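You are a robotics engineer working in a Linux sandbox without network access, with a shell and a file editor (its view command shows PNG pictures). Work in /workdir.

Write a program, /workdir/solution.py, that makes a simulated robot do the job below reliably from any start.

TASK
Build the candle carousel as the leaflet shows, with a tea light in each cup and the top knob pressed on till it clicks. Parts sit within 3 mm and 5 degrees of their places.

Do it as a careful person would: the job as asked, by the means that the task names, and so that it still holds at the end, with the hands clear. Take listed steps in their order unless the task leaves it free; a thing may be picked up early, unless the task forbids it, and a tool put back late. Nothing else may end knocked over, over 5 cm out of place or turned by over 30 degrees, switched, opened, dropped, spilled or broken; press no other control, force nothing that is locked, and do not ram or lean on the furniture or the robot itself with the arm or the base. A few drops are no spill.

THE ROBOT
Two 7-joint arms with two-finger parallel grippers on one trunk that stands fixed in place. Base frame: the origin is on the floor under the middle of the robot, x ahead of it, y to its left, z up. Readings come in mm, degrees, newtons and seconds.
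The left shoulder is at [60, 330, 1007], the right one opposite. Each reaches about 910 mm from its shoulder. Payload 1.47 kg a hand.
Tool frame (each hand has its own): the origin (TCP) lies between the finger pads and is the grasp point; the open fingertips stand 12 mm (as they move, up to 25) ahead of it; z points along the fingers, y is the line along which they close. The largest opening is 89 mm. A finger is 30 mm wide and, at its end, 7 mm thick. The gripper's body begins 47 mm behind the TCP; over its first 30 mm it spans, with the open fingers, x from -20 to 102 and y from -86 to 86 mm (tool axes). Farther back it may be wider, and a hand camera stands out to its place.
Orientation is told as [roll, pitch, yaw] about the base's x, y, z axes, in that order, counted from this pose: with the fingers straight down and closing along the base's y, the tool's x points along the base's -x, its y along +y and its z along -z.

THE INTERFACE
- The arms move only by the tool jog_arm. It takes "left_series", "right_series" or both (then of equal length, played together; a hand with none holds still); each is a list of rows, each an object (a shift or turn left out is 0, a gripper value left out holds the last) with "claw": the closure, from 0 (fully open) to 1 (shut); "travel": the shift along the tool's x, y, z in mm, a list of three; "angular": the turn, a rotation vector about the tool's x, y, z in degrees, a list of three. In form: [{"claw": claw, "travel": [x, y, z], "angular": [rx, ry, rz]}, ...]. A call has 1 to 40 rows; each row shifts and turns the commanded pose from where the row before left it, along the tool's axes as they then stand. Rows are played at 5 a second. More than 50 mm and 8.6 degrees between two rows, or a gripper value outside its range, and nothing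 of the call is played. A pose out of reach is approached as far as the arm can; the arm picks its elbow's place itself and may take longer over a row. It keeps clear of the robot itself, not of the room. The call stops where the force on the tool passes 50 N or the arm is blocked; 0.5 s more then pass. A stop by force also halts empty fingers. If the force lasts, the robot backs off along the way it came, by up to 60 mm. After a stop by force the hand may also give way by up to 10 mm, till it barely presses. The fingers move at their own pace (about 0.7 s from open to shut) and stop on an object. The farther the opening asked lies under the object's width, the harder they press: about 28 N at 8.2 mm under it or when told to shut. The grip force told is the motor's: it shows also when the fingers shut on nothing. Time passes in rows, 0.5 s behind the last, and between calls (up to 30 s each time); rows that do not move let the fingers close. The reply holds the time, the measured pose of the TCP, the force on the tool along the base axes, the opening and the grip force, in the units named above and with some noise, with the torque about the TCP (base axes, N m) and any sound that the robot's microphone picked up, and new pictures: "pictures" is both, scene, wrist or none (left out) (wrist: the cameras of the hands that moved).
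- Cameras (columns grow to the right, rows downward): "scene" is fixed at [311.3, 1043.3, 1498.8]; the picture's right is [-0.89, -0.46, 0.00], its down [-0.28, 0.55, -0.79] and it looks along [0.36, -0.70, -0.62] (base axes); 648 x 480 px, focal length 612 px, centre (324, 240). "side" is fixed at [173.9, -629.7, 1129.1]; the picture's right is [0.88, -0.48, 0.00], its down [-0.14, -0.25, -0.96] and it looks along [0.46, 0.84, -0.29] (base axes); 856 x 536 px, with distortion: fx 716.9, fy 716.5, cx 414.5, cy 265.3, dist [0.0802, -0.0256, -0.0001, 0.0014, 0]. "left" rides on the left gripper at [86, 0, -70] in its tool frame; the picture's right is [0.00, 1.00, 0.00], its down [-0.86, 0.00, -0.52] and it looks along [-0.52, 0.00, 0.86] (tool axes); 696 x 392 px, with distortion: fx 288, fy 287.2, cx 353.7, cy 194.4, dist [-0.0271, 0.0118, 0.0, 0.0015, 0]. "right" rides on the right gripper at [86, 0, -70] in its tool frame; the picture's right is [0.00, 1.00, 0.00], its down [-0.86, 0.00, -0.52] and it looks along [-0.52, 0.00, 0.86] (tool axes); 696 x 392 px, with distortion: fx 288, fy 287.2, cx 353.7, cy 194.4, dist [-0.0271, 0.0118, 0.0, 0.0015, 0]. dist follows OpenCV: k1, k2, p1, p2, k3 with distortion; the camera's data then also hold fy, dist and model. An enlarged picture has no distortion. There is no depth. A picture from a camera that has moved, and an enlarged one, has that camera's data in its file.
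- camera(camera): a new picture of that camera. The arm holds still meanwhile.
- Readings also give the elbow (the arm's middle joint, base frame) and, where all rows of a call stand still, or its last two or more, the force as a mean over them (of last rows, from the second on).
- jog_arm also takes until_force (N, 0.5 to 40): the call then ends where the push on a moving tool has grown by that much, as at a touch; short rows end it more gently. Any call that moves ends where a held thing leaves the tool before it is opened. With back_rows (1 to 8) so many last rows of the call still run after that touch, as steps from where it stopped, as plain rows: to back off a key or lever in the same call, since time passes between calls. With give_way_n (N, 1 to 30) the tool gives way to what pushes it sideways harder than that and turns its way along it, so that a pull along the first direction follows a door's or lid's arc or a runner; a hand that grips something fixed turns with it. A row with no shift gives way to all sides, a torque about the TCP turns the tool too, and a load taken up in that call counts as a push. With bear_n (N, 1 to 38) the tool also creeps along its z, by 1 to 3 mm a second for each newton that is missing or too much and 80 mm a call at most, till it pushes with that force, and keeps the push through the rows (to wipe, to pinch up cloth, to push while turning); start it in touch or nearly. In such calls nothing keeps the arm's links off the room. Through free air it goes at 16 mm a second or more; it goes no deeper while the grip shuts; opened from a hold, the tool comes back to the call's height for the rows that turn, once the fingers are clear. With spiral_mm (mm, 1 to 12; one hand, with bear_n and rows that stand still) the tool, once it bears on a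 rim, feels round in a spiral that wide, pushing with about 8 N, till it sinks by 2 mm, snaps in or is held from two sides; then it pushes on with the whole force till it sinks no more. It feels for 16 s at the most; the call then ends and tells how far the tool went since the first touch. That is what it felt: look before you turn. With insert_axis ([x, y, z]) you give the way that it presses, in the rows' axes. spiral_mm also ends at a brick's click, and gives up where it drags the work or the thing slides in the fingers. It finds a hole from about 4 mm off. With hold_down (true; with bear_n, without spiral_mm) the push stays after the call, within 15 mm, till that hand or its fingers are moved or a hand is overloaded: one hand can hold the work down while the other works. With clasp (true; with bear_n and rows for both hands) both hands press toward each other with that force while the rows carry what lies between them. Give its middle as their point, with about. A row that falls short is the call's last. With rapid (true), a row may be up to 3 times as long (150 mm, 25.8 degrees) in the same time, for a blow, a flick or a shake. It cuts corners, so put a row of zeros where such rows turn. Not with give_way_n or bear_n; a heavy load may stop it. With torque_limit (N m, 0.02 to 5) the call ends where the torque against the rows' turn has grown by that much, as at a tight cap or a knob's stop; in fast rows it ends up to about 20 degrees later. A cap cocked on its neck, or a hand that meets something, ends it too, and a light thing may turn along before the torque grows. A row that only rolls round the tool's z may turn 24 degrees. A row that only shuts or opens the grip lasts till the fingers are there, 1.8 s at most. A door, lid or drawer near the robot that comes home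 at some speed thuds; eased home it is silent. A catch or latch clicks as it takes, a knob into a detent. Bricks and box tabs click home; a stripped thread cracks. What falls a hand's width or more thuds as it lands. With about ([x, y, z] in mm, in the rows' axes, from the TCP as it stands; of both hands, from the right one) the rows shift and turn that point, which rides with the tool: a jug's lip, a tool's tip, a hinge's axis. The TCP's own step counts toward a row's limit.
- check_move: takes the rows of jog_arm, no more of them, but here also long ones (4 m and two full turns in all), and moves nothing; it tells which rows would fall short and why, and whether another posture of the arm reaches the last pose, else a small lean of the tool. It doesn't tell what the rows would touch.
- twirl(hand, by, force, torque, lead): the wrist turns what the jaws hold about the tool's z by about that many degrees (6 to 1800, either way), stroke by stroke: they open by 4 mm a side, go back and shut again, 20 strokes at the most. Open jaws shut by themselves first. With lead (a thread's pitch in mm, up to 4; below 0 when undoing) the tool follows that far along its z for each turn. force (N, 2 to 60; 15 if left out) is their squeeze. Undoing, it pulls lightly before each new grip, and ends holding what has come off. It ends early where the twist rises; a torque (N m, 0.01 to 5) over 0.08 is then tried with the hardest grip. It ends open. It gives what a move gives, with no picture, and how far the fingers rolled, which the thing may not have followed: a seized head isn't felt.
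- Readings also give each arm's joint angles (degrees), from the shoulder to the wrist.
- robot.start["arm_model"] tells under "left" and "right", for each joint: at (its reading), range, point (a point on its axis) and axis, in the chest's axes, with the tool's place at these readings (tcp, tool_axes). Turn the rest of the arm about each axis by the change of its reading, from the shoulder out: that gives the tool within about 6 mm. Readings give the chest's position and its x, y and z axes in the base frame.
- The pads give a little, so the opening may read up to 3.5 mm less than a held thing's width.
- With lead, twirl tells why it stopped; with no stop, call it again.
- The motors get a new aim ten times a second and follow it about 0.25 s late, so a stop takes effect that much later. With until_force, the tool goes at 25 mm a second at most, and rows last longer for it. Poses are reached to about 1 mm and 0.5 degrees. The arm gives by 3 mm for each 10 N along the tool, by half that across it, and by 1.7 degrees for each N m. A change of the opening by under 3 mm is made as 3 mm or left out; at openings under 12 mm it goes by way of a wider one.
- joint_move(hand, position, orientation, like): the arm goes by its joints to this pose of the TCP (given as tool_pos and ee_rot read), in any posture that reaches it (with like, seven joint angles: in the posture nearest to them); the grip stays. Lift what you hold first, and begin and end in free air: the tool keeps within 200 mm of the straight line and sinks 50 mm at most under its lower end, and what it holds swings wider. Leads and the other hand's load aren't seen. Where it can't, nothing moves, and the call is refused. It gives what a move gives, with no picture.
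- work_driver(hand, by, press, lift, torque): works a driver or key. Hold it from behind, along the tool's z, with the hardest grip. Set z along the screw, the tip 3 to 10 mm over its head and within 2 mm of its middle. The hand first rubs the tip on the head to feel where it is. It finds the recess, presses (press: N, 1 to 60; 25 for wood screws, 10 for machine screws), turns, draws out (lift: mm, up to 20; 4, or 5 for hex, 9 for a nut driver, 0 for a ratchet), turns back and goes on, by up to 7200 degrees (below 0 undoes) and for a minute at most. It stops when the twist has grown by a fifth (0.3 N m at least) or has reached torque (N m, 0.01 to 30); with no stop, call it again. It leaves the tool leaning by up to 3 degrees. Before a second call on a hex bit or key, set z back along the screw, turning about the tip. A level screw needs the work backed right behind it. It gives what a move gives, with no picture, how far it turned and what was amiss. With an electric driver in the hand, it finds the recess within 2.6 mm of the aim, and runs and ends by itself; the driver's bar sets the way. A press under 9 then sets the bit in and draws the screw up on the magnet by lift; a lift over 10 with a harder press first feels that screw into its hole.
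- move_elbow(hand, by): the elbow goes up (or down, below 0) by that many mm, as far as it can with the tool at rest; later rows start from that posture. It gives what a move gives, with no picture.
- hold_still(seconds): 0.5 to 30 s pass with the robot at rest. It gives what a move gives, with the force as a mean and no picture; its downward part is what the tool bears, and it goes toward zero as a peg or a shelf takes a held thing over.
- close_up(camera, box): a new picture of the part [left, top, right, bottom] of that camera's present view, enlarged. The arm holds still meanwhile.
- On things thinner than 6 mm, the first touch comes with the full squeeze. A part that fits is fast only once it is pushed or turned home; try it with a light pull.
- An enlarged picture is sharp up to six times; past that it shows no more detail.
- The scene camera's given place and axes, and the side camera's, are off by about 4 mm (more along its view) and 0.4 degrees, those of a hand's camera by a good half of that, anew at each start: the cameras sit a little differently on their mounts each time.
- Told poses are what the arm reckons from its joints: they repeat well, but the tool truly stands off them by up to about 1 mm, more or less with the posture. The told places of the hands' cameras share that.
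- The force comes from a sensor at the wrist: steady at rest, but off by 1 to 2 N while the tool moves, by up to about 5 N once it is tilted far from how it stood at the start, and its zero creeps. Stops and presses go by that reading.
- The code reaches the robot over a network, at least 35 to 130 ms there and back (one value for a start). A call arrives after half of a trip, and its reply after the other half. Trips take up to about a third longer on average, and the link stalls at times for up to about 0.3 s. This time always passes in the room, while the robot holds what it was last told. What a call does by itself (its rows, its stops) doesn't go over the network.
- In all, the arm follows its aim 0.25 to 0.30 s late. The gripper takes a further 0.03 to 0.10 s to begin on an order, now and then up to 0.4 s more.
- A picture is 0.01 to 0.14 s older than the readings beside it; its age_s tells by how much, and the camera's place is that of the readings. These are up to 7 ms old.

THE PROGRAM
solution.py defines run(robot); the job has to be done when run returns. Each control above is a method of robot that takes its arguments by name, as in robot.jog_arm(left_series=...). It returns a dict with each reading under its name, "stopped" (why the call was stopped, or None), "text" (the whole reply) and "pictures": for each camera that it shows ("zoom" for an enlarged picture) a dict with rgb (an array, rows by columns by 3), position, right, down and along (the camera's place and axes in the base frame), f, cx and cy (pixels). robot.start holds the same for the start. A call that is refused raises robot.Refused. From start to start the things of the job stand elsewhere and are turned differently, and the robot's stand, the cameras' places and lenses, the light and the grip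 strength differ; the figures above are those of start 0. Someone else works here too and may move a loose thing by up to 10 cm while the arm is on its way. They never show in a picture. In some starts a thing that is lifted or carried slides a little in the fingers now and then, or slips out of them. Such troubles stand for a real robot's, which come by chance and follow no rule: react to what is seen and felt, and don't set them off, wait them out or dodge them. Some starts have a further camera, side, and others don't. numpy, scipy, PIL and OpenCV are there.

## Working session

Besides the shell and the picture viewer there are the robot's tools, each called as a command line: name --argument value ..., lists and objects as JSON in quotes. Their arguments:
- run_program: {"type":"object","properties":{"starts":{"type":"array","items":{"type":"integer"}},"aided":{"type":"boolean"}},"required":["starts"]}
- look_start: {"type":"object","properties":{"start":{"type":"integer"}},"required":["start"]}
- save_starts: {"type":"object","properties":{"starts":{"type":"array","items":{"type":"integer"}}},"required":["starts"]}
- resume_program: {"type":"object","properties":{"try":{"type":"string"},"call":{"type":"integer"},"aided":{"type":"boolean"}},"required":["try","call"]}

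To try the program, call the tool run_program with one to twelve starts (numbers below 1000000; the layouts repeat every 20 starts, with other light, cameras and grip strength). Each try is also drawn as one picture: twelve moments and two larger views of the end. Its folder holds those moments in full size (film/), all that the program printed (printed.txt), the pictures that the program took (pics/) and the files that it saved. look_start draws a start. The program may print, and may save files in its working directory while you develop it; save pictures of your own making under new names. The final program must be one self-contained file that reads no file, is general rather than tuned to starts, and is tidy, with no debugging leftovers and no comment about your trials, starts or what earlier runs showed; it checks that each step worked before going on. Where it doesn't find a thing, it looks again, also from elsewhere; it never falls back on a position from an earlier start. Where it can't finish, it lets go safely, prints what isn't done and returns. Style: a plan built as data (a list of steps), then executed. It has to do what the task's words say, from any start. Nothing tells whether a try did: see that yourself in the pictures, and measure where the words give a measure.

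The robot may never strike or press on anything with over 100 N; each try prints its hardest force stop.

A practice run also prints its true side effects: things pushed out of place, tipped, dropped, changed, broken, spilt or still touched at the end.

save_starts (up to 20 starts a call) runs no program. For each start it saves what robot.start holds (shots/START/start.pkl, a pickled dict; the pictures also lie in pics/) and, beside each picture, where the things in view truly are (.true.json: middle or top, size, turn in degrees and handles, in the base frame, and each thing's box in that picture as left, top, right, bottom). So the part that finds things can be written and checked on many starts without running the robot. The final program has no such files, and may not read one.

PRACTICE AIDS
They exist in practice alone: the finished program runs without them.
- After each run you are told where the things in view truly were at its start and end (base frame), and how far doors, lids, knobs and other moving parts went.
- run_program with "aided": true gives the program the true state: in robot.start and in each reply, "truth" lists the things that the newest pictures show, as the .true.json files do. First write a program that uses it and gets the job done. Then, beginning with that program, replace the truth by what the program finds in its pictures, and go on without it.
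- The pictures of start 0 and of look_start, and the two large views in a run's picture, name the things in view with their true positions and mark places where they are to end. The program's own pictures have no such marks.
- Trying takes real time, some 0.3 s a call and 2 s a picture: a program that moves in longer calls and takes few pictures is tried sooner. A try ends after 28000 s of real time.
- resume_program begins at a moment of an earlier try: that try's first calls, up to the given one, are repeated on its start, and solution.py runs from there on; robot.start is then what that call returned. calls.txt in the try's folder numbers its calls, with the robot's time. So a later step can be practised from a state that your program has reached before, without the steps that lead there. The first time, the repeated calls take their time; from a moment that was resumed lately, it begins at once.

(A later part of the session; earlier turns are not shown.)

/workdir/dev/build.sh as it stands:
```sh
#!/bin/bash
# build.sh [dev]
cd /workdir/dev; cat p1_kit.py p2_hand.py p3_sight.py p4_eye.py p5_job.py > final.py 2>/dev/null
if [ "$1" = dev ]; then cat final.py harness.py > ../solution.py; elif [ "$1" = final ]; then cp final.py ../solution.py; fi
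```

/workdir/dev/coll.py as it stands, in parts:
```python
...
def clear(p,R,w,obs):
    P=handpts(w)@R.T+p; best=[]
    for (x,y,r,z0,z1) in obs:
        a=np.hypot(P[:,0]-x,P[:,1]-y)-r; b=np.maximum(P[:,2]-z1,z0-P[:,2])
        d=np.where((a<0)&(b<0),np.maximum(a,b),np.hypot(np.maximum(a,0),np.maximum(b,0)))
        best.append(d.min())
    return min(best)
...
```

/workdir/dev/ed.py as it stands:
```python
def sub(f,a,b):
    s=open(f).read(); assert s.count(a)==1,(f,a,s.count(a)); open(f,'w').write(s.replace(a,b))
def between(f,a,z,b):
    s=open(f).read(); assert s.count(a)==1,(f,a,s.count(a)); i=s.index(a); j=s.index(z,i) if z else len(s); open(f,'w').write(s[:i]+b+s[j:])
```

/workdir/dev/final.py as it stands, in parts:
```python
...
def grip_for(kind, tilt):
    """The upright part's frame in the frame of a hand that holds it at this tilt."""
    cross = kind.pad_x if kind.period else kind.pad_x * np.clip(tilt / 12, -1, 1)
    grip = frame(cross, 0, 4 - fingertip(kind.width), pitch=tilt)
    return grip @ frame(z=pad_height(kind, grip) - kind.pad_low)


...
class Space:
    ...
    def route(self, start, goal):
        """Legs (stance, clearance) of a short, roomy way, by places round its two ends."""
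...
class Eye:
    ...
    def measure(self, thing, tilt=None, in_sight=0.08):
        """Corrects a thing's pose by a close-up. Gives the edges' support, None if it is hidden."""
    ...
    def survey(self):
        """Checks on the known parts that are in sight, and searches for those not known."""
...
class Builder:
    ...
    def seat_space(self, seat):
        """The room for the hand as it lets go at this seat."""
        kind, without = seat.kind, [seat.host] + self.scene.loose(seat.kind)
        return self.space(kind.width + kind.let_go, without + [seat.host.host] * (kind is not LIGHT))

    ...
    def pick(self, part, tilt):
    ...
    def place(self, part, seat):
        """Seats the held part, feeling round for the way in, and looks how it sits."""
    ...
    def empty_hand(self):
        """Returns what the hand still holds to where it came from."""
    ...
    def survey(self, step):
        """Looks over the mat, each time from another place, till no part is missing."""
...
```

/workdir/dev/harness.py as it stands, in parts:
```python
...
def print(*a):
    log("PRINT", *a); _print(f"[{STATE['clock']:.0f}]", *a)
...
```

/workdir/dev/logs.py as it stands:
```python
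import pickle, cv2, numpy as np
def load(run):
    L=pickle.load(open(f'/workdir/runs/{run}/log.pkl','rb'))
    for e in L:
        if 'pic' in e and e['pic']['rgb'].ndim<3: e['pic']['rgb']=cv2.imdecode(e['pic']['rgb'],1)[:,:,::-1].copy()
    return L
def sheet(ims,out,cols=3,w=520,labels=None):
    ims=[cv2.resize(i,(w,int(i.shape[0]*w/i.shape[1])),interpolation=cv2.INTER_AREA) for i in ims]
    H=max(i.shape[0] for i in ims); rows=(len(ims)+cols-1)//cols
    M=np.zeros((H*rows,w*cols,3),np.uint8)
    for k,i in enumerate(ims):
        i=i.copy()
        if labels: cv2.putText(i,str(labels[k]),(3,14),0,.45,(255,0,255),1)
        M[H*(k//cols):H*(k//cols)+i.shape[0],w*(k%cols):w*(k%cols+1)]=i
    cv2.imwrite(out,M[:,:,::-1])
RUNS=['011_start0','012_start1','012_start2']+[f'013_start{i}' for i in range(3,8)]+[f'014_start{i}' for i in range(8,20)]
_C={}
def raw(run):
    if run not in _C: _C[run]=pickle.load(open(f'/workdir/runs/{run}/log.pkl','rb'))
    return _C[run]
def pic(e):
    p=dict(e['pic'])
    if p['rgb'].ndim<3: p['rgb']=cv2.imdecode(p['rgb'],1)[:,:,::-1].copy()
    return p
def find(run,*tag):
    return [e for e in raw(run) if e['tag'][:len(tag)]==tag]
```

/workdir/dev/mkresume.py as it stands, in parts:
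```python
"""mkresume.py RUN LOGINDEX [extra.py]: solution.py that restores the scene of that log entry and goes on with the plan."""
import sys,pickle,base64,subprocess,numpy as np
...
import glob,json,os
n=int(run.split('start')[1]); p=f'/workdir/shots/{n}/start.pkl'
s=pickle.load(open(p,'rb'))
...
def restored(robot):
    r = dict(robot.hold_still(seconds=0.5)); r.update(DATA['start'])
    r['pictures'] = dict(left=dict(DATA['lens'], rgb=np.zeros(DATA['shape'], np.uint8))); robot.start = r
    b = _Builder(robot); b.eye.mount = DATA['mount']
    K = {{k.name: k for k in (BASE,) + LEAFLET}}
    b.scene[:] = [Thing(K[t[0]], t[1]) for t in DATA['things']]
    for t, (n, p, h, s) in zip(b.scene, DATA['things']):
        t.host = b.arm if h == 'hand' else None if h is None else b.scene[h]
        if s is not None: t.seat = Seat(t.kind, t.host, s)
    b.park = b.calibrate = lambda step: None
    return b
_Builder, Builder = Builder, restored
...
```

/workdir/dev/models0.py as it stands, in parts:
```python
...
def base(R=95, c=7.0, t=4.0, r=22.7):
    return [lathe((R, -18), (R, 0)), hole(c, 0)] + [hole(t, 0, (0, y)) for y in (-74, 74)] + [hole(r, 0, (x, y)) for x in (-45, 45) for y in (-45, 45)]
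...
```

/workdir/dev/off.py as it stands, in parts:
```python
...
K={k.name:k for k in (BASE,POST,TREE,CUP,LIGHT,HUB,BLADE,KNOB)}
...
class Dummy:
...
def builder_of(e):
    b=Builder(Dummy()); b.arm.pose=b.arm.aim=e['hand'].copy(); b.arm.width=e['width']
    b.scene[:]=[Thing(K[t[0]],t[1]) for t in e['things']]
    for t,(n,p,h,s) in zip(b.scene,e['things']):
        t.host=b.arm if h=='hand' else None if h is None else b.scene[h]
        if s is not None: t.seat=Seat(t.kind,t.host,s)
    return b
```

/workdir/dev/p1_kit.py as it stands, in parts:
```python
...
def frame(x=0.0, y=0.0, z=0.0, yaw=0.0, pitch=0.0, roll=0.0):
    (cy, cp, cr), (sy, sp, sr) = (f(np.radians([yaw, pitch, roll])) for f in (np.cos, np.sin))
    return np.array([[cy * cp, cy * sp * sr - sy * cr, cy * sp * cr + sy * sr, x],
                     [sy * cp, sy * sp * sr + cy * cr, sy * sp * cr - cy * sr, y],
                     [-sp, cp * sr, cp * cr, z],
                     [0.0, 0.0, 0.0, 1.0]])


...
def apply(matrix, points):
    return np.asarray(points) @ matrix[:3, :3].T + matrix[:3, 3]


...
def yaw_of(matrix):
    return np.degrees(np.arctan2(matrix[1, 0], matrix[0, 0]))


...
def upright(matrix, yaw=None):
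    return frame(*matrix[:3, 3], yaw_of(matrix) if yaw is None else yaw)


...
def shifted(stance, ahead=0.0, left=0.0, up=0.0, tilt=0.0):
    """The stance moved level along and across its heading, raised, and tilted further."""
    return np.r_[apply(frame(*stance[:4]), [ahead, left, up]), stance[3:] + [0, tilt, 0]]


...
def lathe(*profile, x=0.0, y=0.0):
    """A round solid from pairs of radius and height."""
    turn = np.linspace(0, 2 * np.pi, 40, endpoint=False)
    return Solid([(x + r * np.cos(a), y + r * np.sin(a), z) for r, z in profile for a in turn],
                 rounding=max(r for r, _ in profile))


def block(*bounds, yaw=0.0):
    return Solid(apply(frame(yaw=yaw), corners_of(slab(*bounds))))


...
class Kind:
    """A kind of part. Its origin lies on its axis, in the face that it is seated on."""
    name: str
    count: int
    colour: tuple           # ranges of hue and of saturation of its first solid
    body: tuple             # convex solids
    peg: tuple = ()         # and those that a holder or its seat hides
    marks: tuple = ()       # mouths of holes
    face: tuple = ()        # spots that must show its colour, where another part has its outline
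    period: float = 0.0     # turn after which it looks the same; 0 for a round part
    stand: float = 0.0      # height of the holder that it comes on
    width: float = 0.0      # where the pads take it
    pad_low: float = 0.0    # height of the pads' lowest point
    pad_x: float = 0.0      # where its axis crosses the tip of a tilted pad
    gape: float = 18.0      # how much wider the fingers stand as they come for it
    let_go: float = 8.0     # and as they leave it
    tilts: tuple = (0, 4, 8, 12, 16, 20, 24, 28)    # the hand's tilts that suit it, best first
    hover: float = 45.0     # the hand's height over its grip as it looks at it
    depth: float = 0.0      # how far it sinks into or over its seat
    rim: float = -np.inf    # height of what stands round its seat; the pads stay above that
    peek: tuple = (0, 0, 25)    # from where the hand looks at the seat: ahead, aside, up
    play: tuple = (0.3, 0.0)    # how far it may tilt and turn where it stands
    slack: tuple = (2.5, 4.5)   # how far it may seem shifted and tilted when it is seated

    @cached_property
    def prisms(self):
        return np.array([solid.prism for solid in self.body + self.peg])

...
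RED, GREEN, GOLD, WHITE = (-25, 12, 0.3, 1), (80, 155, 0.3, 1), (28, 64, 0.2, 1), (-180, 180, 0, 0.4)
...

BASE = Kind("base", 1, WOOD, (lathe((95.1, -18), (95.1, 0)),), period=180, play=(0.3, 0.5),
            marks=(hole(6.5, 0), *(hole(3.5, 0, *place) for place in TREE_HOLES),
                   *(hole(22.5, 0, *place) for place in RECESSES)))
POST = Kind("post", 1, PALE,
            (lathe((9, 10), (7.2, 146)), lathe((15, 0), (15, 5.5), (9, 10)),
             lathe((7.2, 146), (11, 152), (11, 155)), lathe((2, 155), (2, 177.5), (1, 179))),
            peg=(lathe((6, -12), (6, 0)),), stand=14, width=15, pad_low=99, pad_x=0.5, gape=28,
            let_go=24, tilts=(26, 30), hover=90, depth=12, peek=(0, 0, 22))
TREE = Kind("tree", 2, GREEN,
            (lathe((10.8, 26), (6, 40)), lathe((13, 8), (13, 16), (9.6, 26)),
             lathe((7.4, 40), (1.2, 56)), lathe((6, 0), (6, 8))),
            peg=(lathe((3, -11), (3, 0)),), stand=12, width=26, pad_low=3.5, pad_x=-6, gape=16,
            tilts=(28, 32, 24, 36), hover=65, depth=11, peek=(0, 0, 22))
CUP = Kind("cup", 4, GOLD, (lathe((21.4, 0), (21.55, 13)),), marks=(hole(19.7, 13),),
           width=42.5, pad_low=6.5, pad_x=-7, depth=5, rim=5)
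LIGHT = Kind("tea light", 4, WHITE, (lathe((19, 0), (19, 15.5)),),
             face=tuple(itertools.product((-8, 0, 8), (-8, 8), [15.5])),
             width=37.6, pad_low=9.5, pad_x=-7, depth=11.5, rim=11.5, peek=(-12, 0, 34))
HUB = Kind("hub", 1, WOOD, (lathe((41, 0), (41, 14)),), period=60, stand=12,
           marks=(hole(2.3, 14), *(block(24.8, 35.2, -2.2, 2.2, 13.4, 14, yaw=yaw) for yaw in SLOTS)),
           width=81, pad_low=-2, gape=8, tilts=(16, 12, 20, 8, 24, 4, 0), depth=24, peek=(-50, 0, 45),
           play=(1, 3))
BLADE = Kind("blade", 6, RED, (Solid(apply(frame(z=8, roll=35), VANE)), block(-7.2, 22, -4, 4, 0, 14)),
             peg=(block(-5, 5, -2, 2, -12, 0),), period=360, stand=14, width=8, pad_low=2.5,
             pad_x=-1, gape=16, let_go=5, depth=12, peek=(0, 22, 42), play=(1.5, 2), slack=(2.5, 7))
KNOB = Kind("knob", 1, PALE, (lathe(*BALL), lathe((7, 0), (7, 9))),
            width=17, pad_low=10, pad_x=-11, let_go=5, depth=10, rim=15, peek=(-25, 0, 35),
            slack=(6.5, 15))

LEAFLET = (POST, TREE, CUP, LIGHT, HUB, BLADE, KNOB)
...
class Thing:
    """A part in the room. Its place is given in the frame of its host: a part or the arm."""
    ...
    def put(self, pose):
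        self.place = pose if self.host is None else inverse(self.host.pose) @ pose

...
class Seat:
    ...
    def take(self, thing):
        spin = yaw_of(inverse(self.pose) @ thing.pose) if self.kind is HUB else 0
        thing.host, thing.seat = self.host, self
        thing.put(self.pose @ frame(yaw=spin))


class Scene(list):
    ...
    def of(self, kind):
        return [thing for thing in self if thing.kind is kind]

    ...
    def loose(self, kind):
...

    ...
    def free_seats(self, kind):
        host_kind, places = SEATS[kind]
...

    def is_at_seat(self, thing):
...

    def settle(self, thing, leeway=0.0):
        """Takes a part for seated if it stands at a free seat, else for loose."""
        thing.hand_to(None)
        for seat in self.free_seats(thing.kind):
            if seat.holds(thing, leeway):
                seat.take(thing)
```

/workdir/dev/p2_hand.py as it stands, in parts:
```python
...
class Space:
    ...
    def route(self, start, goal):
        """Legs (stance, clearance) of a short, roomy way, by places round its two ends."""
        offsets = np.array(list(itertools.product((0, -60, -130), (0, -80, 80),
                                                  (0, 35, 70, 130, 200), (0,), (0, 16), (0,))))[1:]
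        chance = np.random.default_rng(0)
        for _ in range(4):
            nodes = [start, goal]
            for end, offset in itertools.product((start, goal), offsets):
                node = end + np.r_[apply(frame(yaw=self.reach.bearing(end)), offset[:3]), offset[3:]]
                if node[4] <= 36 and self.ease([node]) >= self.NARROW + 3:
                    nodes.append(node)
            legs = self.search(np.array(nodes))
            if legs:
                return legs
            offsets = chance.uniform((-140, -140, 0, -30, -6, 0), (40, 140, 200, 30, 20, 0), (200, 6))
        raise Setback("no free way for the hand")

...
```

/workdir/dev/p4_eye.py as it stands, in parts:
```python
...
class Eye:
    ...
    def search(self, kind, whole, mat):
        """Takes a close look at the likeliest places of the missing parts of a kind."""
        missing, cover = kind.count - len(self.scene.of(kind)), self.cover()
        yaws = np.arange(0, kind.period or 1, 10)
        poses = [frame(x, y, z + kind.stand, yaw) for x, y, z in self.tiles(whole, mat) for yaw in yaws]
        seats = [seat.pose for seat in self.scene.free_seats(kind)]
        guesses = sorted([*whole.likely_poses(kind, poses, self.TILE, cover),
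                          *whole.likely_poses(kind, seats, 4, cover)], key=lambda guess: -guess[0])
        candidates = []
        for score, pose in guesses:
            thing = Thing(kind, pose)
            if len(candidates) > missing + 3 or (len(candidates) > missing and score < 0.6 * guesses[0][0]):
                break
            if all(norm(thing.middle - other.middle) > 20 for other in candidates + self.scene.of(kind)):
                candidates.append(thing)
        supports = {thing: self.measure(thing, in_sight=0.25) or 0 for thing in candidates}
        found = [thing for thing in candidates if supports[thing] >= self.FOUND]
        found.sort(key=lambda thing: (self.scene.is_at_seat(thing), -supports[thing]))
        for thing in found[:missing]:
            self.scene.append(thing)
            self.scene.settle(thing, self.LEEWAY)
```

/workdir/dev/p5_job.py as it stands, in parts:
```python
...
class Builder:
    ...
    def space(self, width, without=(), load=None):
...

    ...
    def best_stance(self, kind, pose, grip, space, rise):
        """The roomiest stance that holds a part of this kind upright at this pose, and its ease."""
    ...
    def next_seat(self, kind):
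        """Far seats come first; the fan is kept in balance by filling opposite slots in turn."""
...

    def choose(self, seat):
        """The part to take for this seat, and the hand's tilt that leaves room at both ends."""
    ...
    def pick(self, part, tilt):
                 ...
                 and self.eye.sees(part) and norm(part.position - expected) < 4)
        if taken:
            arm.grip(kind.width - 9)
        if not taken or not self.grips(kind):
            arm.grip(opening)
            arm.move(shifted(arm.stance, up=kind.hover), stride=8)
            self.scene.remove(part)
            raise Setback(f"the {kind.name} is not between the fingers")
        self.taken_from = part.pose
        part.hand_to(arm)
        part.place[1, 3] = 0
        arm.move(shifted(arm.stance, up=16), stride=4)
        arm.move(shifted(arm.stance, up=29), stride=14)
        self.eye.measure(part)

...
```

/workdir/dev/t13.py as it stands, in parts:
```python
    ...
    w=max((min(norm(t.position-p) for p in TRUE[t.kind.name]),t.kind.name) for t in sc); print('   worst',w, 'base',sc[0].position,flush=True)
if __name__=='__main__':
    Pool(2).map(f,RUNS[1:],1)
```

View /tmp/a.png

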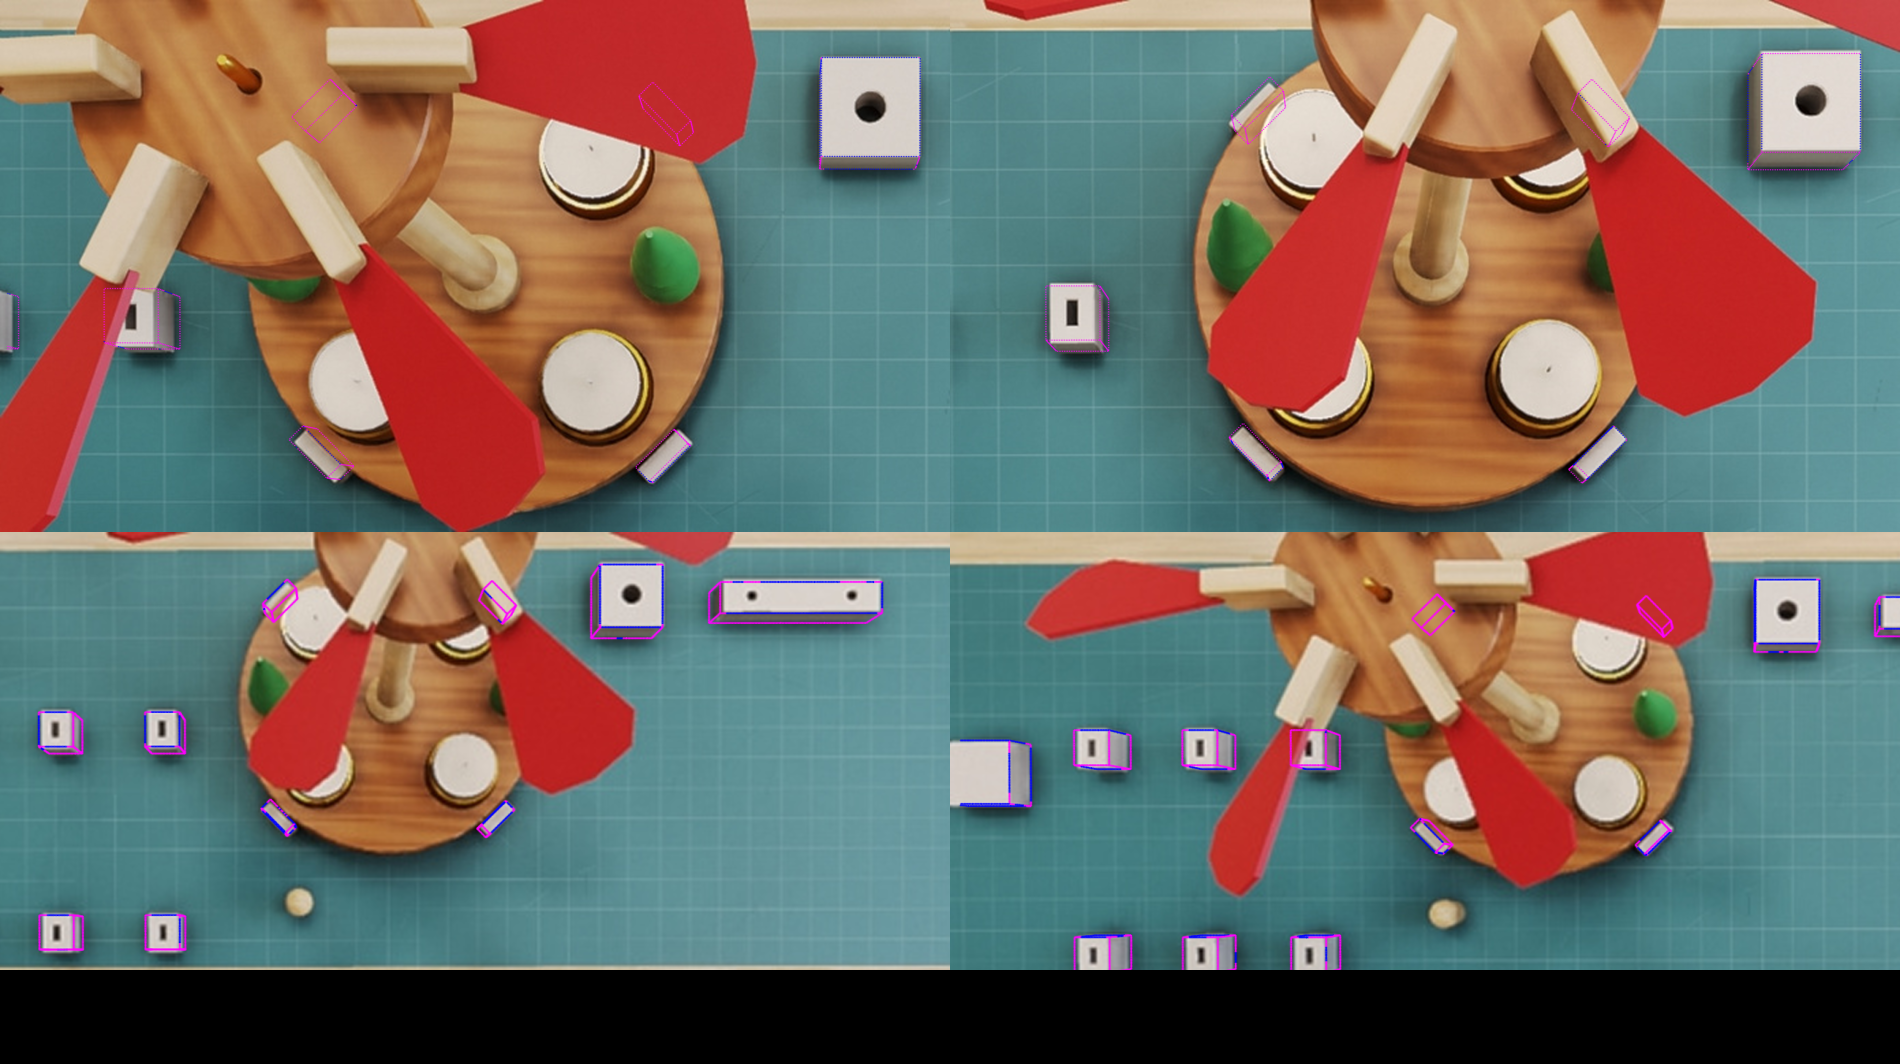

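```bash
cd /workdir/dev; python - <<'E'
from ed import *
f='p1_kit.py'
sub(f,'''    stand: float = 0.0      # height of the holder that it comes on
''','''    holder: tuple = (0, 0, 0)   # half sizes and height of the holder that it comes on
''')
sub(f,'''    peg: tuple = ()         # and those that a holder or its seat hides
''','''    peg: tuple = ()         # and those under it, which are mostly hidden
''')
sub(f,'''period=180, play=(0.3, 0.5),
''','''period=180, play=(0.3, 0.5),
            peg=tuple(block(96, 104, -12, 12, -18, -7, yaw=yaw) for yaw in range(45, 360, 90)),
''')
sub(f,'''peg=(lathe((6, -12), (6, 0)),), stand=14, width=15, pad_low=99, pad_x=0.5, gape=28,
            let_go=24,''','''peg=(lathe((6, -12), (6, 0)),), holder=(20, 20, 14), width=15, pad_low=99, pad_x=0.5,
            gape=28, let_go=24,''')
sub(f,'''stand=12, width=26, pad_low=3.5, pad_x=-6, gape=16,
            tilts''','''holder=(10, 32, 12), width=26, pad_low=3.5, pad_x=-6,
            gape=16, tilts''')
sub(f,'''period=60, stand=12,''','''period=60, holder=(20, 20, 12),''')
sub(f,'''period=360, stand=14, width=8, pad_low=2.5,
             pad_x=-1, gape=16, let_go=5, depth=12, peek=(0, 22, 42), play=(1.5, 2), slack=(2.5, 7))''','''period=360, holder=(11, 11, 14), width=8,
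             pad_low=2.5, pad_x=-1, gape=16, let_go=5, depth=12, peek=(0, 22, 42), play=(1.5, 2),
             slack=(2.5, 7))''')
sub(f,'''    def settle(self, thing, leeway=0.0):''','''    def add_holder(self, part):
        """Enters the holder that a part is taken from; the holders lie square to the base."""
        x, y, height = part.kind.holder
        if height and not self.is_at_seat(part):
            holder = Kind("holder", 0, WHITE, (block(-x, x, -y, y, -height, 0),))
            self.append(Thing(holder, upright(part.pose, yaw_of(self.of(BASE)[0].pose))))

    def settle(self, thing, leeway=0.0):''')
sub('p4_eye.py','z + kind.stand, yaw','z + kind.holder[2], yaw')
sub('p5_job.py','''        self.taken_from = part.pose
''','''        self.taken_from = part.pose
        self.scene.add_holder(part)
''')
sub('off.py','''    b.scene[:]=[Thing(K[t[0]],t[1]) for t in e['things']]''','''    b.scene[:]=[Thing(K.get(t[0]) or Kind('holder',0,WHITE,(block(-11,11,-11,11,-12,0),)),t[1]) for t in e['things']]''')
sub('mkresume.py','''Thing(K[t[0]], t[1])''','''Thing(K.get(t[0]) or Kind('holder', 0, WHITE, (block(-11, 11, -11, 11, -12, 0),)), t[1])''')
E
./build.sh dev
cat > t30.py <<'E'
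# offline: move a loose part, play the planner through the rest of that kind
from off import *
import glob
def fresh(n):
    Dummy.start=pickle.load(open(f'/workdir/shots/{n}/start.pkl','rb')); b=Builder(Dummy())
    S=b.scene; S.append(Thing(BASE,frame(725,250,744)))
    for k,ps in ((POST,[(795,95)]),(TREE,[(795,17),(795,-47)]),(CUP,[(705,y) for y in (100,25,-50,-125)]),(LIGHT,[(615,y) for y in (100,25,-50,-125)]),(HUB,[(695,605)]),(BLADE,[(x,y) for x in (580,710) for y in (395,463,531)]),(KNOB,[(587,250)])):
        for p in ps: S.append(Thing(k,frame(*p,726+k.holder[2])))
    return b
def seat(b,part,s): b.scene.add_holder(part); s.take(part)
def upto(b,kind):
    for k in LEAFLET:
        if k is kind: return
        for p in b.scene.loose(k): seat(b,p,b.scene.free_seats(k)[0])
if __name__=='__main__':
    rng=np.random.default_rng(int(sys.argv[1])); kind=K[sys.argv[2]]
    for it in range(int(sys.argv[3])):
        n=int(rng.integers(20)); b=fresh(n); upto(b,kind); when=rng.integers(kind.count); moved=None; out=[]
        for i in range(kind.count):
            s=b.next_seat(kind)
            try:
                part,tilt=b.choose(s)
                if i==when:
                    others=np.vstack([apply(t.pose,t.kind.points) for t in b.scene if t is not part]); others=others[others[:,2]<760]
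                    while 1:
                        a,r=rng.uniform(0,6.28),rng.uniform(20,100); p=part.position+[r*np.cos(a),r*np.sin(a),0]; R=kind.prisms[0,6]
                        if 560+R<p[0]<828-R and -150+R<p[1]<650-R and norm(others[:,:2]-p[:2],axis=1).min()>R+3: break
                    part.put(frame(*p)); moved=part; mp=p; b.tries.clear(); part,tilt=b.choose(s)
                sp=b.space(min(kind.width+kind.gape,88.8),[part]); e,st=b.best_stance(kind,part.pose,grip_for(kind,tilt),sp,kind.hover)
                if part is moved:
                    b.space(88.8).route(b.lookouts[0],shifted(st,up=kind.hover)); out=(i,tilt,round(e,1),round(st[3]))
                seat(b,part,s)
            except Setback as x: out=('FAIL',i,str(x)); break
        print(n,kind.name,when,mp[:2].round(),out,flush=True)
E
(timeout 560 python t30.py 1 knob 60 > /tmp/k.txt &  timeout 560 python t30.py 1 cup 60 > /tmp/c.txt; wait); cat /tmp/k.txt /tmp/c.txt
```

```text
9 knob 0 [617. 240.] ('FAIL', 0, 'no free way for the hand')
10 knob 0 [597. 207.] (0, 28, np.float64(3.7), 99)
2 knob 0 [622. 289.] ('FAIL', 0, 'no free way for the hand')
9 knob 0 [599. 289.] (0, 16, np.float64(2.6), -92)
0 knob 0 [576. 308.] (0, 28, np.float64(13.0), -82)
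15 knob 0 [577. 188.] (0, 28, np.float64(12.8), 85)
18 knob 0 [639. 333.] (0, 24, np.float64(1.5), -56)
5 knob 0 [619. 199.] (0, 24, np.float64(2.3), 23)
13 knob 0 [588. 218.] (0, 28, np.float64(12.5), 96)
10 knob 0 [618. 182.] (0, 28, np.float64(7.9), 37)
15 knob 0 [617. 329.] (0, 28, np.float64(7.1), -52)
15 knob 0 [597. 275.] (0, 28, np.float64(6.4), 50)
4 knob 0 [570. 165.] (0, 28, np.float64(13.2), 42)
17 knob 0 [580. 286.] (0, 28, np.float64(13.2), 55)
13 knob 0 [620. 159.] (0, 28, np.float64(12.2), 63)
12 knob 0 [621. 297.] ('FAIL', 0, 'no knob is found that the hand has room to take')
6 knob 0 [589. 331.] (0, 28, np.float64(12.8), -92)
17 knob 0 [608. 334.] (0, 28, np.float64(10.3), -104)
6 knob 0 [602. 220.] (0, 16, np.float64(1.3), 89)
1 knob 0 [575. 218.] (0, 28, np.float64(12.9), 76)
11 knob 0 [576. 179.] (0, 28, np.float64(12.8), 84)
7 knob 0 [620. 344.] (0, 28, np.float64(13.1), -63)
1 knob 0 [586. 276.] (0, 28, np.float64(13.2), 54)
4 knob 0 [583. 331.] (0, 28, np.float64(13.0), -84)
3 knob 0 [622. 286.] ('FAIL', 0, 'no free way for the hand')
13 knob 0 [629. 184.] (0, 28, np.float64(3.5), 38)
11 knob 0 [615. 273.] ('FAIL', 0, 'no free way for the hand')
7 knob 0 [578. 294.] (0, 28, np.float64(13.2), 56)
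14 knob 0 [600. 168.] (0, 28, np.float64(13.3), 39)
6 knob 0 [591. 182.] (0, 28, np.float64(12.6), 96)
6 knob 0 [594. 280.] (0, 28, np.float64(7.9), 51)
18 knob 0 [607. 298.] ('FAIL', 0, 'no free way for the hand')
18 knob 0 [615. 207.] ('FAIL', 0, 'no free way for the hand')
4 knob 0 [569. 328.] (0, 28, np.float64(13.2), -64)
17 knob 0 [610. 339.] (0, 28, np.float64(13.3), -55)
8 knob 0 [627. 194.] (0, 28, np.float64(2.4), 31)
4 knob 0 [588. 228.] (0, 28, np.float64(9.8), 93)
16 knob 0 [598. 314.] (0, 28, np.float64(8.4), -102)
2 knob 0 [605. 184.] (0, 28, np.float64(4.6), 37)
7 knob 0 [595. 211.] (0, 28, np.float64(5.3), 95)
10 knob 0 [596. 188.] (0, 28, np.float64(8.2), 97)
1 knob 0 [570. 235.] (0, 28, np.float64(13.2), -71)
18 knob 0 [639. 331.] ('FAIL', 0, 'no free way for the hand')
3 knob 0 [621. 300.] ('FAIL', 0, 'no knob is found that the hand has room to take')
14 knob 0 [578. 209.] (0, 28, np.float64(12.8), 83)
2 knob 0 [603. 268.] (0, 24, np.float64(1.4), 37)
8 knob 0 [610. 309.] (0, 20, np.float64(3.4), -26)
3 knob 0 [607. 242.] ('FAIL', 0, 'no knob is found that the hand has room to take')
9 cup 2 [735. -60.] (2, 16, np.float64(10.3), -34)
16 cup 3 [685. -75.] (3, 8, np.float64(13.4), -33)
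5 cup 3 [651. -90.] (3, 12, np.float64(7.0), 1)
1 cup 0 [664.  89.] (0, 12, np.float64(14.0), -22)
14 cup 0 [725.  88.] (0, 12, np.float64(13.4), 24)
14 cup 2 [681. -44.] (2, 4, np.float64(14.0), -31)
9 cup 2 [700.  37.] (2, 0, np.float64(14.0), -25)
11 cup 2 [756.  19.] (2, 16, np.float64(7.9), 0)
1 cup 2 [ 763. -119.] ('FAIL', 3, 'no cup is found that the hand has room to take')
6 cup 1 [702.  45.] (1, 0, np.float64(14.0), -24)
16 cup 2 [698. -14.] (2, 4, np.float64(14.0), -28)
13 cup 2 [739.  -3.] (2, 12, np.float64(13.8), -14)
6 cup 3 [646. -94.] (3, 28, np.float64(4.2), -100)
17 cup 0 [684.  67.] (0, 16, np.float64(13.6), -59)
13 cup 3 [726. -41.] (3, 12, np.float64(11.3), -29)
6 cup 0 [720.  70.] (0, 16, np.float64(13.1), 51)
2 cup 1 [674.  94.] (1, 0, np.float64(14.0), -17)
14 cup 0 [689. 112.] (0, 12, np.float64(13.4), -63)
12 cup 1 [680.  39.] (1, 0, np.float64(14.0), -25)
7 cup 2 [ 752. -102.] (3, 28, np.float64(10.4), -12)
1 cup 3 [670. -72.] (3, 4, np.float64(11.3), -33)
17 cup 0 [744.  99.] (0, 16, np.float64(9.0), -11)
2 cup 1 [741.  43.] (1, 8, np.float64(13.6), 5)
```

```bash
cd /workdir/dev; cat > t31.py <<'E'
from t30 import *
import dataclasses
P=[(9,617,240),(2,622,289),(9,599,289),(18,639,333),(12,621,297),(6,602,220),(3,622,286),(11,615,273),(18,607,298),(18,615,207),(8,627,194),(3,607,242),(2,603,268),(5,645,175)]
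for n,x,y in P[int(sys.argv[1])::2]:
    b=fresh(n); upto(b,KNOB); part=b.scene.of(KNOB)[0]; part.put(frame(x,y,726)); s=b.next_seat(KNOB); sp=b.space(35,[part]); row=[]
    for hover in (45,25):
        row=[]
        for t in (28,36,44,52,-20,-28,-36,-44):
            e,st=b.best_stance(KNOB,part.pose,grip_for(KNOB,t),sp,hover); row.append(f'{t}:{e:.0f}@{st[3]:.0f}')
        print(n,x,y,hover,' '.join(row))
    print('   place',[(t,round(float(b.best_stance(KNOB,s.pose,grip_for(KNOB,t),b.seat_space(s),30)[0]))) for t in (0,12,20,28,36,44,52,-20,-28,-36,-44)],flush=True)
E
python t31.py 0 > /tmp/k.txt & python t31.py 1 > /tmp/c.txt; wait; cat /tmp/k.txt /tmp/c.txt
```

```text
9 617 240 45 28:-0@-169 36:-0@151 44:-0@55 52:-2@-77 -20:-0@151 -28:-4@-145 -36:1@-21 -44:1@-49
9 617 240 25 28:-0@-169 36:-0@151 44:-0@55 52:-2@-77 -20:-0@151 -28:-3@-117 -36:0@-17 -44:1@-49
   place [(0, 1), (12, 0), (20, 2), (28, 4), (36, 4), (44, 4), (52, 4), (-20, 2), (-28, 4), (-36, 4), (-44, 4)]
9 599 289 45 28:2@48 36:8@60 44:8@68 52:10@-80 -20:3@132 -28:7@92 -36:9@96 -44:7@84
9 599 289 25 28:8@52 36:8@60 44:8@68 52:10@-80 -20:5@140 -28:7@-128 -36:9@96 -44:7@84
   place [(0, 1), (12, 0), (20, 2), (28, 4), (36, 4), (44, 4), (52, 4), (-20, 2), (-28, 4), (-36, 4), (-44, 4)]
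12 621 297 45 28:-0@-163 36:-0@157 44:-0@-71 52:0@125 -20:-0@-163 -28:-0@121 -36:1@-11 -44:-1@109
12 621 297 25 28:-0@-163 36:-0@157 44:-0@-71 52:0@125 -20:-0@-163 -28:-0@121 -36:2@-7 -44:-1@109
   place [(0, 1), (12, 0), (20, 2), (28, 4), (36, 4), (44, 4), (52, 4), (-20, 2), (-28, 4), (-36, 4), (-44, 4)]
3 622 286 45 28:-0@156 36:-0@156 44:-0@136 52:-0@-104 -20:-0@156 -28:-3@100 -36:1@-16 -44:1@-44
3 622 286 25 28:-0@156 36:0@56 44:-0@136 52:1@-120 -20:-0@156 -28:-3@96 -36:1@-12 -44:1@-112
   place [(0, 1), (12, 0), (20, 2), (28, 4), (36, 4), (44, 4), (52, 4), (-20, 2), (-28, 4), (-36, 4), (-44, 4)]
18 607 298 45 28:-0@157 36:2@57 44:7@-71 52:7@-75 -20:2@117 -28:4@109 -36:6@101 -44:7@97
18 607 298 25 28:1@49 36:6@69 44:7@-71 52:7@-75 -20:3@149 -28:4@109 -36:6@101 -44:7@97
   place [(0, 1), (12, 0), (20, 2), (28, 4), (36, 4), (44, 4), (52, 4), (-20, 2), (-28, 4), (-36, 4), (-44, 4)]
8 627 194 45 28:2@31 36:2@43 44:0@51 52:-1@55 -20:1@-165 -28:1@-149 -36:1@-137 -44:-0@-129
8 627 194 25 28:2@31 36:2@43 44:0@51 52:-1@55 -20:1@-165 -28:1@-149 -36:1@-45 -44:-0@-129
   place [(0, 1), (12, 0), (20, 2), (28, 4), (36, 4), (44, 4), (52, 4), (-20, 2), (-28, 4), (-36, 4), (-44, 4)]
2 603 268 45 28:1@46 36:1@-66 44:-1@62 52:1@-78 -20:-2@-166 -28:-2@122 -36:2@98 -44:2@-102
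2 603 268 25 28:2@74 36:1@-66 44:-1@62 52:2@-82 -20:-2@-166 -28:1@94 -36:2@-102 -44:2@-102
   place [(0, 1), (12, 0), (20, 2), (28, 4), (36, 4), (44, 4), (52, 4), (-20, 2), (-28, 4), (-36, 4), (-44, 4)]
2 622 289 45 28:-0@156 36:-0@-164 44:-1@-68 52:-0@-108 -20:-0@156 -28:-3@128 -36:2@8 -44:-1@112
2 622 289 25 28:-0@156 36:1@56 44:-1@-68 52:0@-128 -20:-0@156 -28:-3@128 -36:1@-12 -44:1@-116
   place [(0, 1), (12, 0), (20, 2), (28, 4), (36, 4), (44, 4), (52, 4), (-20, 2), (-28, 4), (-36, 4), (-44, 4)]
18 639 333 45 28:2@-64 36:3@-72 44:3@-76 52:4@-72 -20:-0@-160 -28:4@132 -36:4@120 -44:2@100
18 639 333 25 28:3@-56 36:4@-68 44:3@-72 52:4@-72 -20:1@136 -28:4@132 -36:4@120 -44:2@100
   place [(0, 1), (12, 0), (20, 2), (28, 4), (36, 4), (44, 4), (52, 4), (-20, 2), (-28, 4), (-36, 4), (-44, 4)]
6 602 220 45 28:1@-59 36:-0@-171 44:1@-79 52:9@61 -20:-0@-131 -28:5@-139 -36:6@-127 -44:8@-123
6 602 220 25 28:1@-59 36:3@-75 44:8@57 52:9@61 -20:5@-151 -28:5@-139 -36:6@-127 -44:8@-123
   place [(0, 1), (12, 0), (20, 2), (28, 4), (36, 4), (44, 4), (52, 4), (-20, 2), (-28, 4), (-36, 4), (-44, 4)]
11 615 273 45 28:-0@154 36:-0@154 44:-2@138 52:-2@-98 -20:-0@154 -28:-4@126 -36:-3@90 -44:-0@-42
11 615 273 25 28:-0@154 36:-0@154 44:-2@-150 52:-1@-106 -20:-0@154 -28:-3@94 -36:-1@-102 -44:-0@-42
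   place [(0, 1), (12, 0), (20, 2), (28, 4), (36, 4), (44, 4), (52, 4), (-20, 2), (-28, 4), (-36, 4), (-44, 4)]
18 615 207 45 28:-0@147 36:-0@-173 44:-0@79 52:3@59 -20:-0@-157 -28:2@-145 -36:2@-133 -44:2@-125
18 615 207 25 28:-0@147 36:-0@-173 44:3@55 52:3@59 -20:-0@-157 -28:2@-145 -36:2@-133 -44:2@-125
   place [(0, 1), (12, 0), (20, 2), (28, 4), (36, 4), (44, 4), (52, 4), (-20, 2), (-28, 4), (-36, 4), (-44, 4)]
3 607 242 45 28:1@-57 36:-0@-169 44:-3@55 52:-2@123 -20:-0@151 -28:-0@123 -36:-1@-109 -44:-1@-105
3 607 242 25 28:1@-57 36:-0@-169 44:-3@55 52:-1@75 -20:-0@151 -28:-0@123 -36:-1@-109 -44:-1@-105
   place [(0, 1), (12, 0), (20, 2), (28, 4), (36, 4), (44, 4), (52, 4), (-20, 2), (-28, 4), (-36, 4), (-44, 4)]
5 645 175 45 28:-1@-175 36:-0@-67 44:0@45 52:-0@57 -20:-0@145 -28:1@5 -36:2@-139 -44:3@-131
5 645 175 25 28:-0@-175 36:-0@-67 44:0@45 52:-0@61 -20:-0@145 -28:0@-139 -36:2@-139 -44:3@-131
   place [(0, 1), (12, 0), (20, 2), (28, 4), (36, 4), (44, 4), (52, 4), (-20, 2), (-28, 4), (-36, 4), (-44, 4)]
```

```bash
cd /workdir/dev; python - <<'E'
from ed import *
sub('p1_kit.py','''            slack=(6.5, 15))''','''            tilts=(0, 8, 16, 24, 28, 36, 44), slack=(6.5, 15))''')
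sub('p1_kit.py','''    tilts: tuple = (0, 4, 8, 12, 16, 20, 24, 28)    # the hand's tilts that suit it, best first''','''    tilts: tuple = tuple(range(0, 37, 4))   # the hand's tilts that suit it, best first''')
sub('p2_hand.py','if node[4] <= 36 and','if node[4] <= max(36, end[4]) and')
E
cat > exp_knob.py <<'E'
_run0 = _run
def _run(robot):
    b = Builder(robot)
    for t in b.scene.of(KNOB): b.scene.remove(t)
    b.survey(None)
    for tilt in (36, 44):
        try:
            part = b.scene.of(KNOB)[0]
            b.pick(part, tilt)
            if tilt == 44: b.place(part, b.next_seat(KNOB))
            else: b.empty_hand(); b.eye.measure(part)
        except Setback as s:
            print(tilt, s); b.survey(None)
    globals()['Builder'] = lambda r: b
    _run0(robot)
E
python mkresume.py 021_start55 160 exp_knob.py
```

```text
call 556
```

resume_program --try "021_start55" --call 551

```text
start 55: the program ran to its end; ended at 909 s after 134 calls; force stops 0; side effects: none; picture: runs/024_start55/film.png
truly, at the start (base frame, mm): carousel post middle [795.0, 95.0, 823.0], turned -90.0 degrees; wooden tree middle [795.0, 17.0, 760.0], turned -90.0 degrees; wooden tree middle [795.0, -47.0, 760.0], turned -90.0 degrees; candle cup middle [705.0, 100.0, 732.0], turned -90.0 degrees; tea light middle [615.0, 100.0, 734.0], turned -90.0 degrees; candle cup middle [705.0, 25.0, 732.0], turned -90.0 degrees; tea light middle [615.0, 25.0, 734.0], turned -90.0 degrees; candle cup middle [705.0, -50.0, 732.0], turned -90.0 degrees; tea light middle [615.0, -50.0, 734.0], turned -90.0 degrees; candle cup middle [705.0, -125.0, 732.0], turned -90.0 degrees; tea light middle [615.0, -125.0, 734.0], turned -90.0 degrees; fan hub middle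 [695.0, 605.0, 745.0], turned -90.0 degrees; fan blade middle [618.0, 395.0, 742.0], turned 0.0 degrees; fan blade middle [618.0, 463.0, 742.0], turned 0.0 degrees; fan blade middle [618.0, 531.0, 742.0], turned 0.0 degrees; fan blade middle [748.0, 395.0, 742.0], turned 0.0 degrees
truly, at the end (base frame, mm): carousel post middle [725.0, 250.0, 827.0], turned -79.0 degrees; wooden tree middle [725.0, 176.0, 766.0], turned -51.0 degrees; wooden tree middle [726.0, 324.0, 766.0], turned -96.0 degrees; candle cup middle [771.0, 205.0, 745.0], turned 31.0 degrees; tea light middle [772.0, 205.0, 748.0], turned 2.0 degrees; candle cup middle [771.0, 296.0, 745.0], turned -56.0 degrees; tea light middle [771.0, 296.0, 748.0], turned -54.0 degrees; candle cup middle [681.0, 205.0, 745.0], turned -63.0 degrees; tea light middle [681.0, 205.0, 748.0], turned -39.0 degrees; candle cup middle [681.0, 295.0, 745.0], turned -38.0 degrees; tea light middle [681.0, 295.0, 748.0], turned -60.0 degrees; fan hub middle [725.0, 250.0, 906.0], turned -149.0 degrees; fan blade middle [665.0, 283.0, 915.0], turned 151.0 degrees; fan blade middle [667.0, 214.0, 915.0], turned -149.0 degrees; fan blade middle [724.0, 318.0, 915.0], turned 91.0 degrees; fan blade middle [786.0, 217.0, 915.0], turned -29.0 degrees
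[909] The carousel is built, and its knob has clicked.
```

```bash
cd /workdir/runs/024_start55; grep -v "check " out.txt | cut -c1-170
```

```text
[ 798.4 #1]     route to [ 599.8  279.9 1007.     0.    31.     0. ] [ 6.9 14. ] 0.2s
[ 806.4 #7]     see#1 survey base q=0.76 at [725.  250.2 744.3] lean 0.2 d [-1.1 -0.2  0.2 -0.  -0.1 -0. ]
[ 806.4 #26]     see#20 search knob q=0.86 at [590.5 311.2 726.5] lean 0.0 d [ 0.9  0.4  0.5 -0.   0.   0. ]
[ 806.4 #27]     see#21 search knob q=0.1 at [ 551.6 -129.2  726.1] lean 0.0 d [0. 0. 0. 0. 0. 0.]
[ 806.4 #27] PICK knob [590.5 311.2 726.5] (36,)
[ 806.4 #27]     route to [589.1 308.  809.6  66.   36.    0. ] [14. 14.] 0.1s
[ 820.3 #32]     see#22 pick knob q=0.83 at [590.8 311.6 727.1] lean 0.2 d [ 0.5 -0.1  0.6 -0.  -0.2  0. ]
[ 823.1 #34]     lower 8 N met False z 765.5 gap 0.4 side [-0.1 -0.3] F [-0.4 -0.3 -0.6] w 35.2
[ 824.2 #36]     see#23 pick knob q=0.76 at [590.8 311.5 727.1] lean 0.2 d [-0.1 -0.1 -0.  -0.  -0.  -0. ]
[ 825.7 #37]     grip 8.0 -> 16.8 F 20.5
[ 830.6 #42]     see#24 pick knob held q=0.8 at [591.  311.8 771.4] lean 0.1 d [-0.1  0.1 -0.1  0.2  0.2  0. ]
[ 830.6 #42]     route to [579.2 285.7 800.7  66.1  35.8  -0.4] [14.] 0.2s
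[ 833.1 #45]     see#25 approach knob held q=0.8 at [580.6 288.6 762.1] lean 0.1 d [ 0.  -0.   0.1 -0.  -0.  -0. ]
[ 833.1 #45]   INSERT knob [589.4 308.6 765.7  66.1  35.7  -0.3] pad 10.5
[ 838.7 #48]     lower 5 N met True z 765.4 gap -0.3 side [0.1 0.1] F [-0.4 -0.1 -0.6] w 16.8
[ 838.7 #48]   INSERTED knob
[ 842.1 #52]     see#26 ? knob q=0.83 at [591.  311.2 727.3] lean 0.2 d [-0.4 -0.2  0.5 -0.  -0.1 -0. ]
[ 842.1 #52] PICK knob [591.  311.2 727.3] (44,)
[ 842.1 #52]     route to [588.7 304.9 809.7  70.   44.    0. ] [14.] 0.1s
[ 845.5 #56]     see#27 pick knob q=0.88 at [590.6 311.1 727.3] lean 0.2 d [-0.2  0.3 -0.   0.   0.   0. ]
[ 848.4 #58]     lower 8 N met False z 764.8 gap 0.1 side [-0.2 -0.4] F [-0.4 -0.2 -0.5] w 34.4
[ 849.5 #60]     see#28 pick knob q=0.83 at [590.9 311.  726.8] lean 0.2 d [-0.  -0.3 -0.5 -0.   0.  -0. ]
[ 850.8 #61]     grip 8.0 -> 16.8 F 21.3
[ 855.7 #66]     see#29 pick knob held q=0.87 at [590.9 311.4 771.9] lean 0.2 d [ 0.1 -0.  -0.1 -0.1 -0.  -0. ]
[ 855.7 #66]     route to [705.8 275.7 986.4 -55.   43.8   0. ] [14. 14. 14.] 1.2s
[ 868.0 #71]     see#30 approach knob held q=0.75 at [709.9 269.9 948.6] lean 0.3 d [-0.   0.   0.1  0.1  0.2  0. ]
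[ 868.0 #72]     see#31 place hub q=0.53 at [725.3 250.4 899.5] lean 0.8 d [-0.1  1.3  0.2  0.2 -0.1  1.8] seat-off [ 0.9 -0.5 -0.2] lean 0.9 yaw -56.2
[ 868.0 #72]   INSERT knob [721.2 256.2 951.4 -55.   44.   -0.2] pad 10.5
[ 872.7 #75]     lower 5 N met False z 955.8 gap 4.4 side [ 0.9 -0.5] F [-1.1 -0.2 -0.3] w 16.8
[ 872.7 #75]   INSERTED knob
[ 876.4 #79]     see#32 place hub q=0.43 at [725.3 250.4 899. ] lean 0.6 d [ 0.   0.  -0.5 -0.1 -0.2 -3.9] seat-off [ 0.9 -0.5 -0.7] lean 0.7 yaw -60.0
[ 876.4 #80]     see#33 place knob q=0.8 at [725.3 250.5 915.8] lean 0.2 d [-0.2  0.2  2.7 -0.5 -0.4 -0. ] seat-off [-0.1  0.3  2.7] lean 0.6 yaw 0.0
[ 876.4 #80]     route to [ 589.8  129.9 1027.     0.    31.     0. ] [14.] 0.1s
[ 882.4 #85]     see#35 survey base q=0.67 at [725.7 249.9 744.2] lean 0.1 d [ 0.7 -0.2 -0.1  0.1 -0.1 -0. ]
[ 882.4 #104]     route to [725.7 249.8 979.6 -22.9   0.    0. ] [14.] 0.1s
[ 895.4 #108]       HEARD snap
[ 895.4 #108]     lower 15 N met True z 961.0 gap 22.4 side [0.8 0.4] F [-0.9 -0.1  0.6] w 0.0
[ 896.8 #109]     route to [ 589.8  439.9 1027.     0.    31.     0. ] [14.] 0.1s
[ 902.0 #114]     see#56 survey base q=0.66 at [725.4 250.2 744.4] lean 0.1 d [-0.3  0.3  0.2 -0.2 -0.1  0.2]
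[ 902.0 #133]     route to [ 539.8  279.9 1047.     0.    31.     0. ] [14.] 0.1s
[ 908.6 #134] PRINT The carousel is built, and its knob has clicked.
[ 908.6 #134] END cpu 21
```

```bash
cd /workdir/dev; ./build.sh dev
```

```text
(no output)
```

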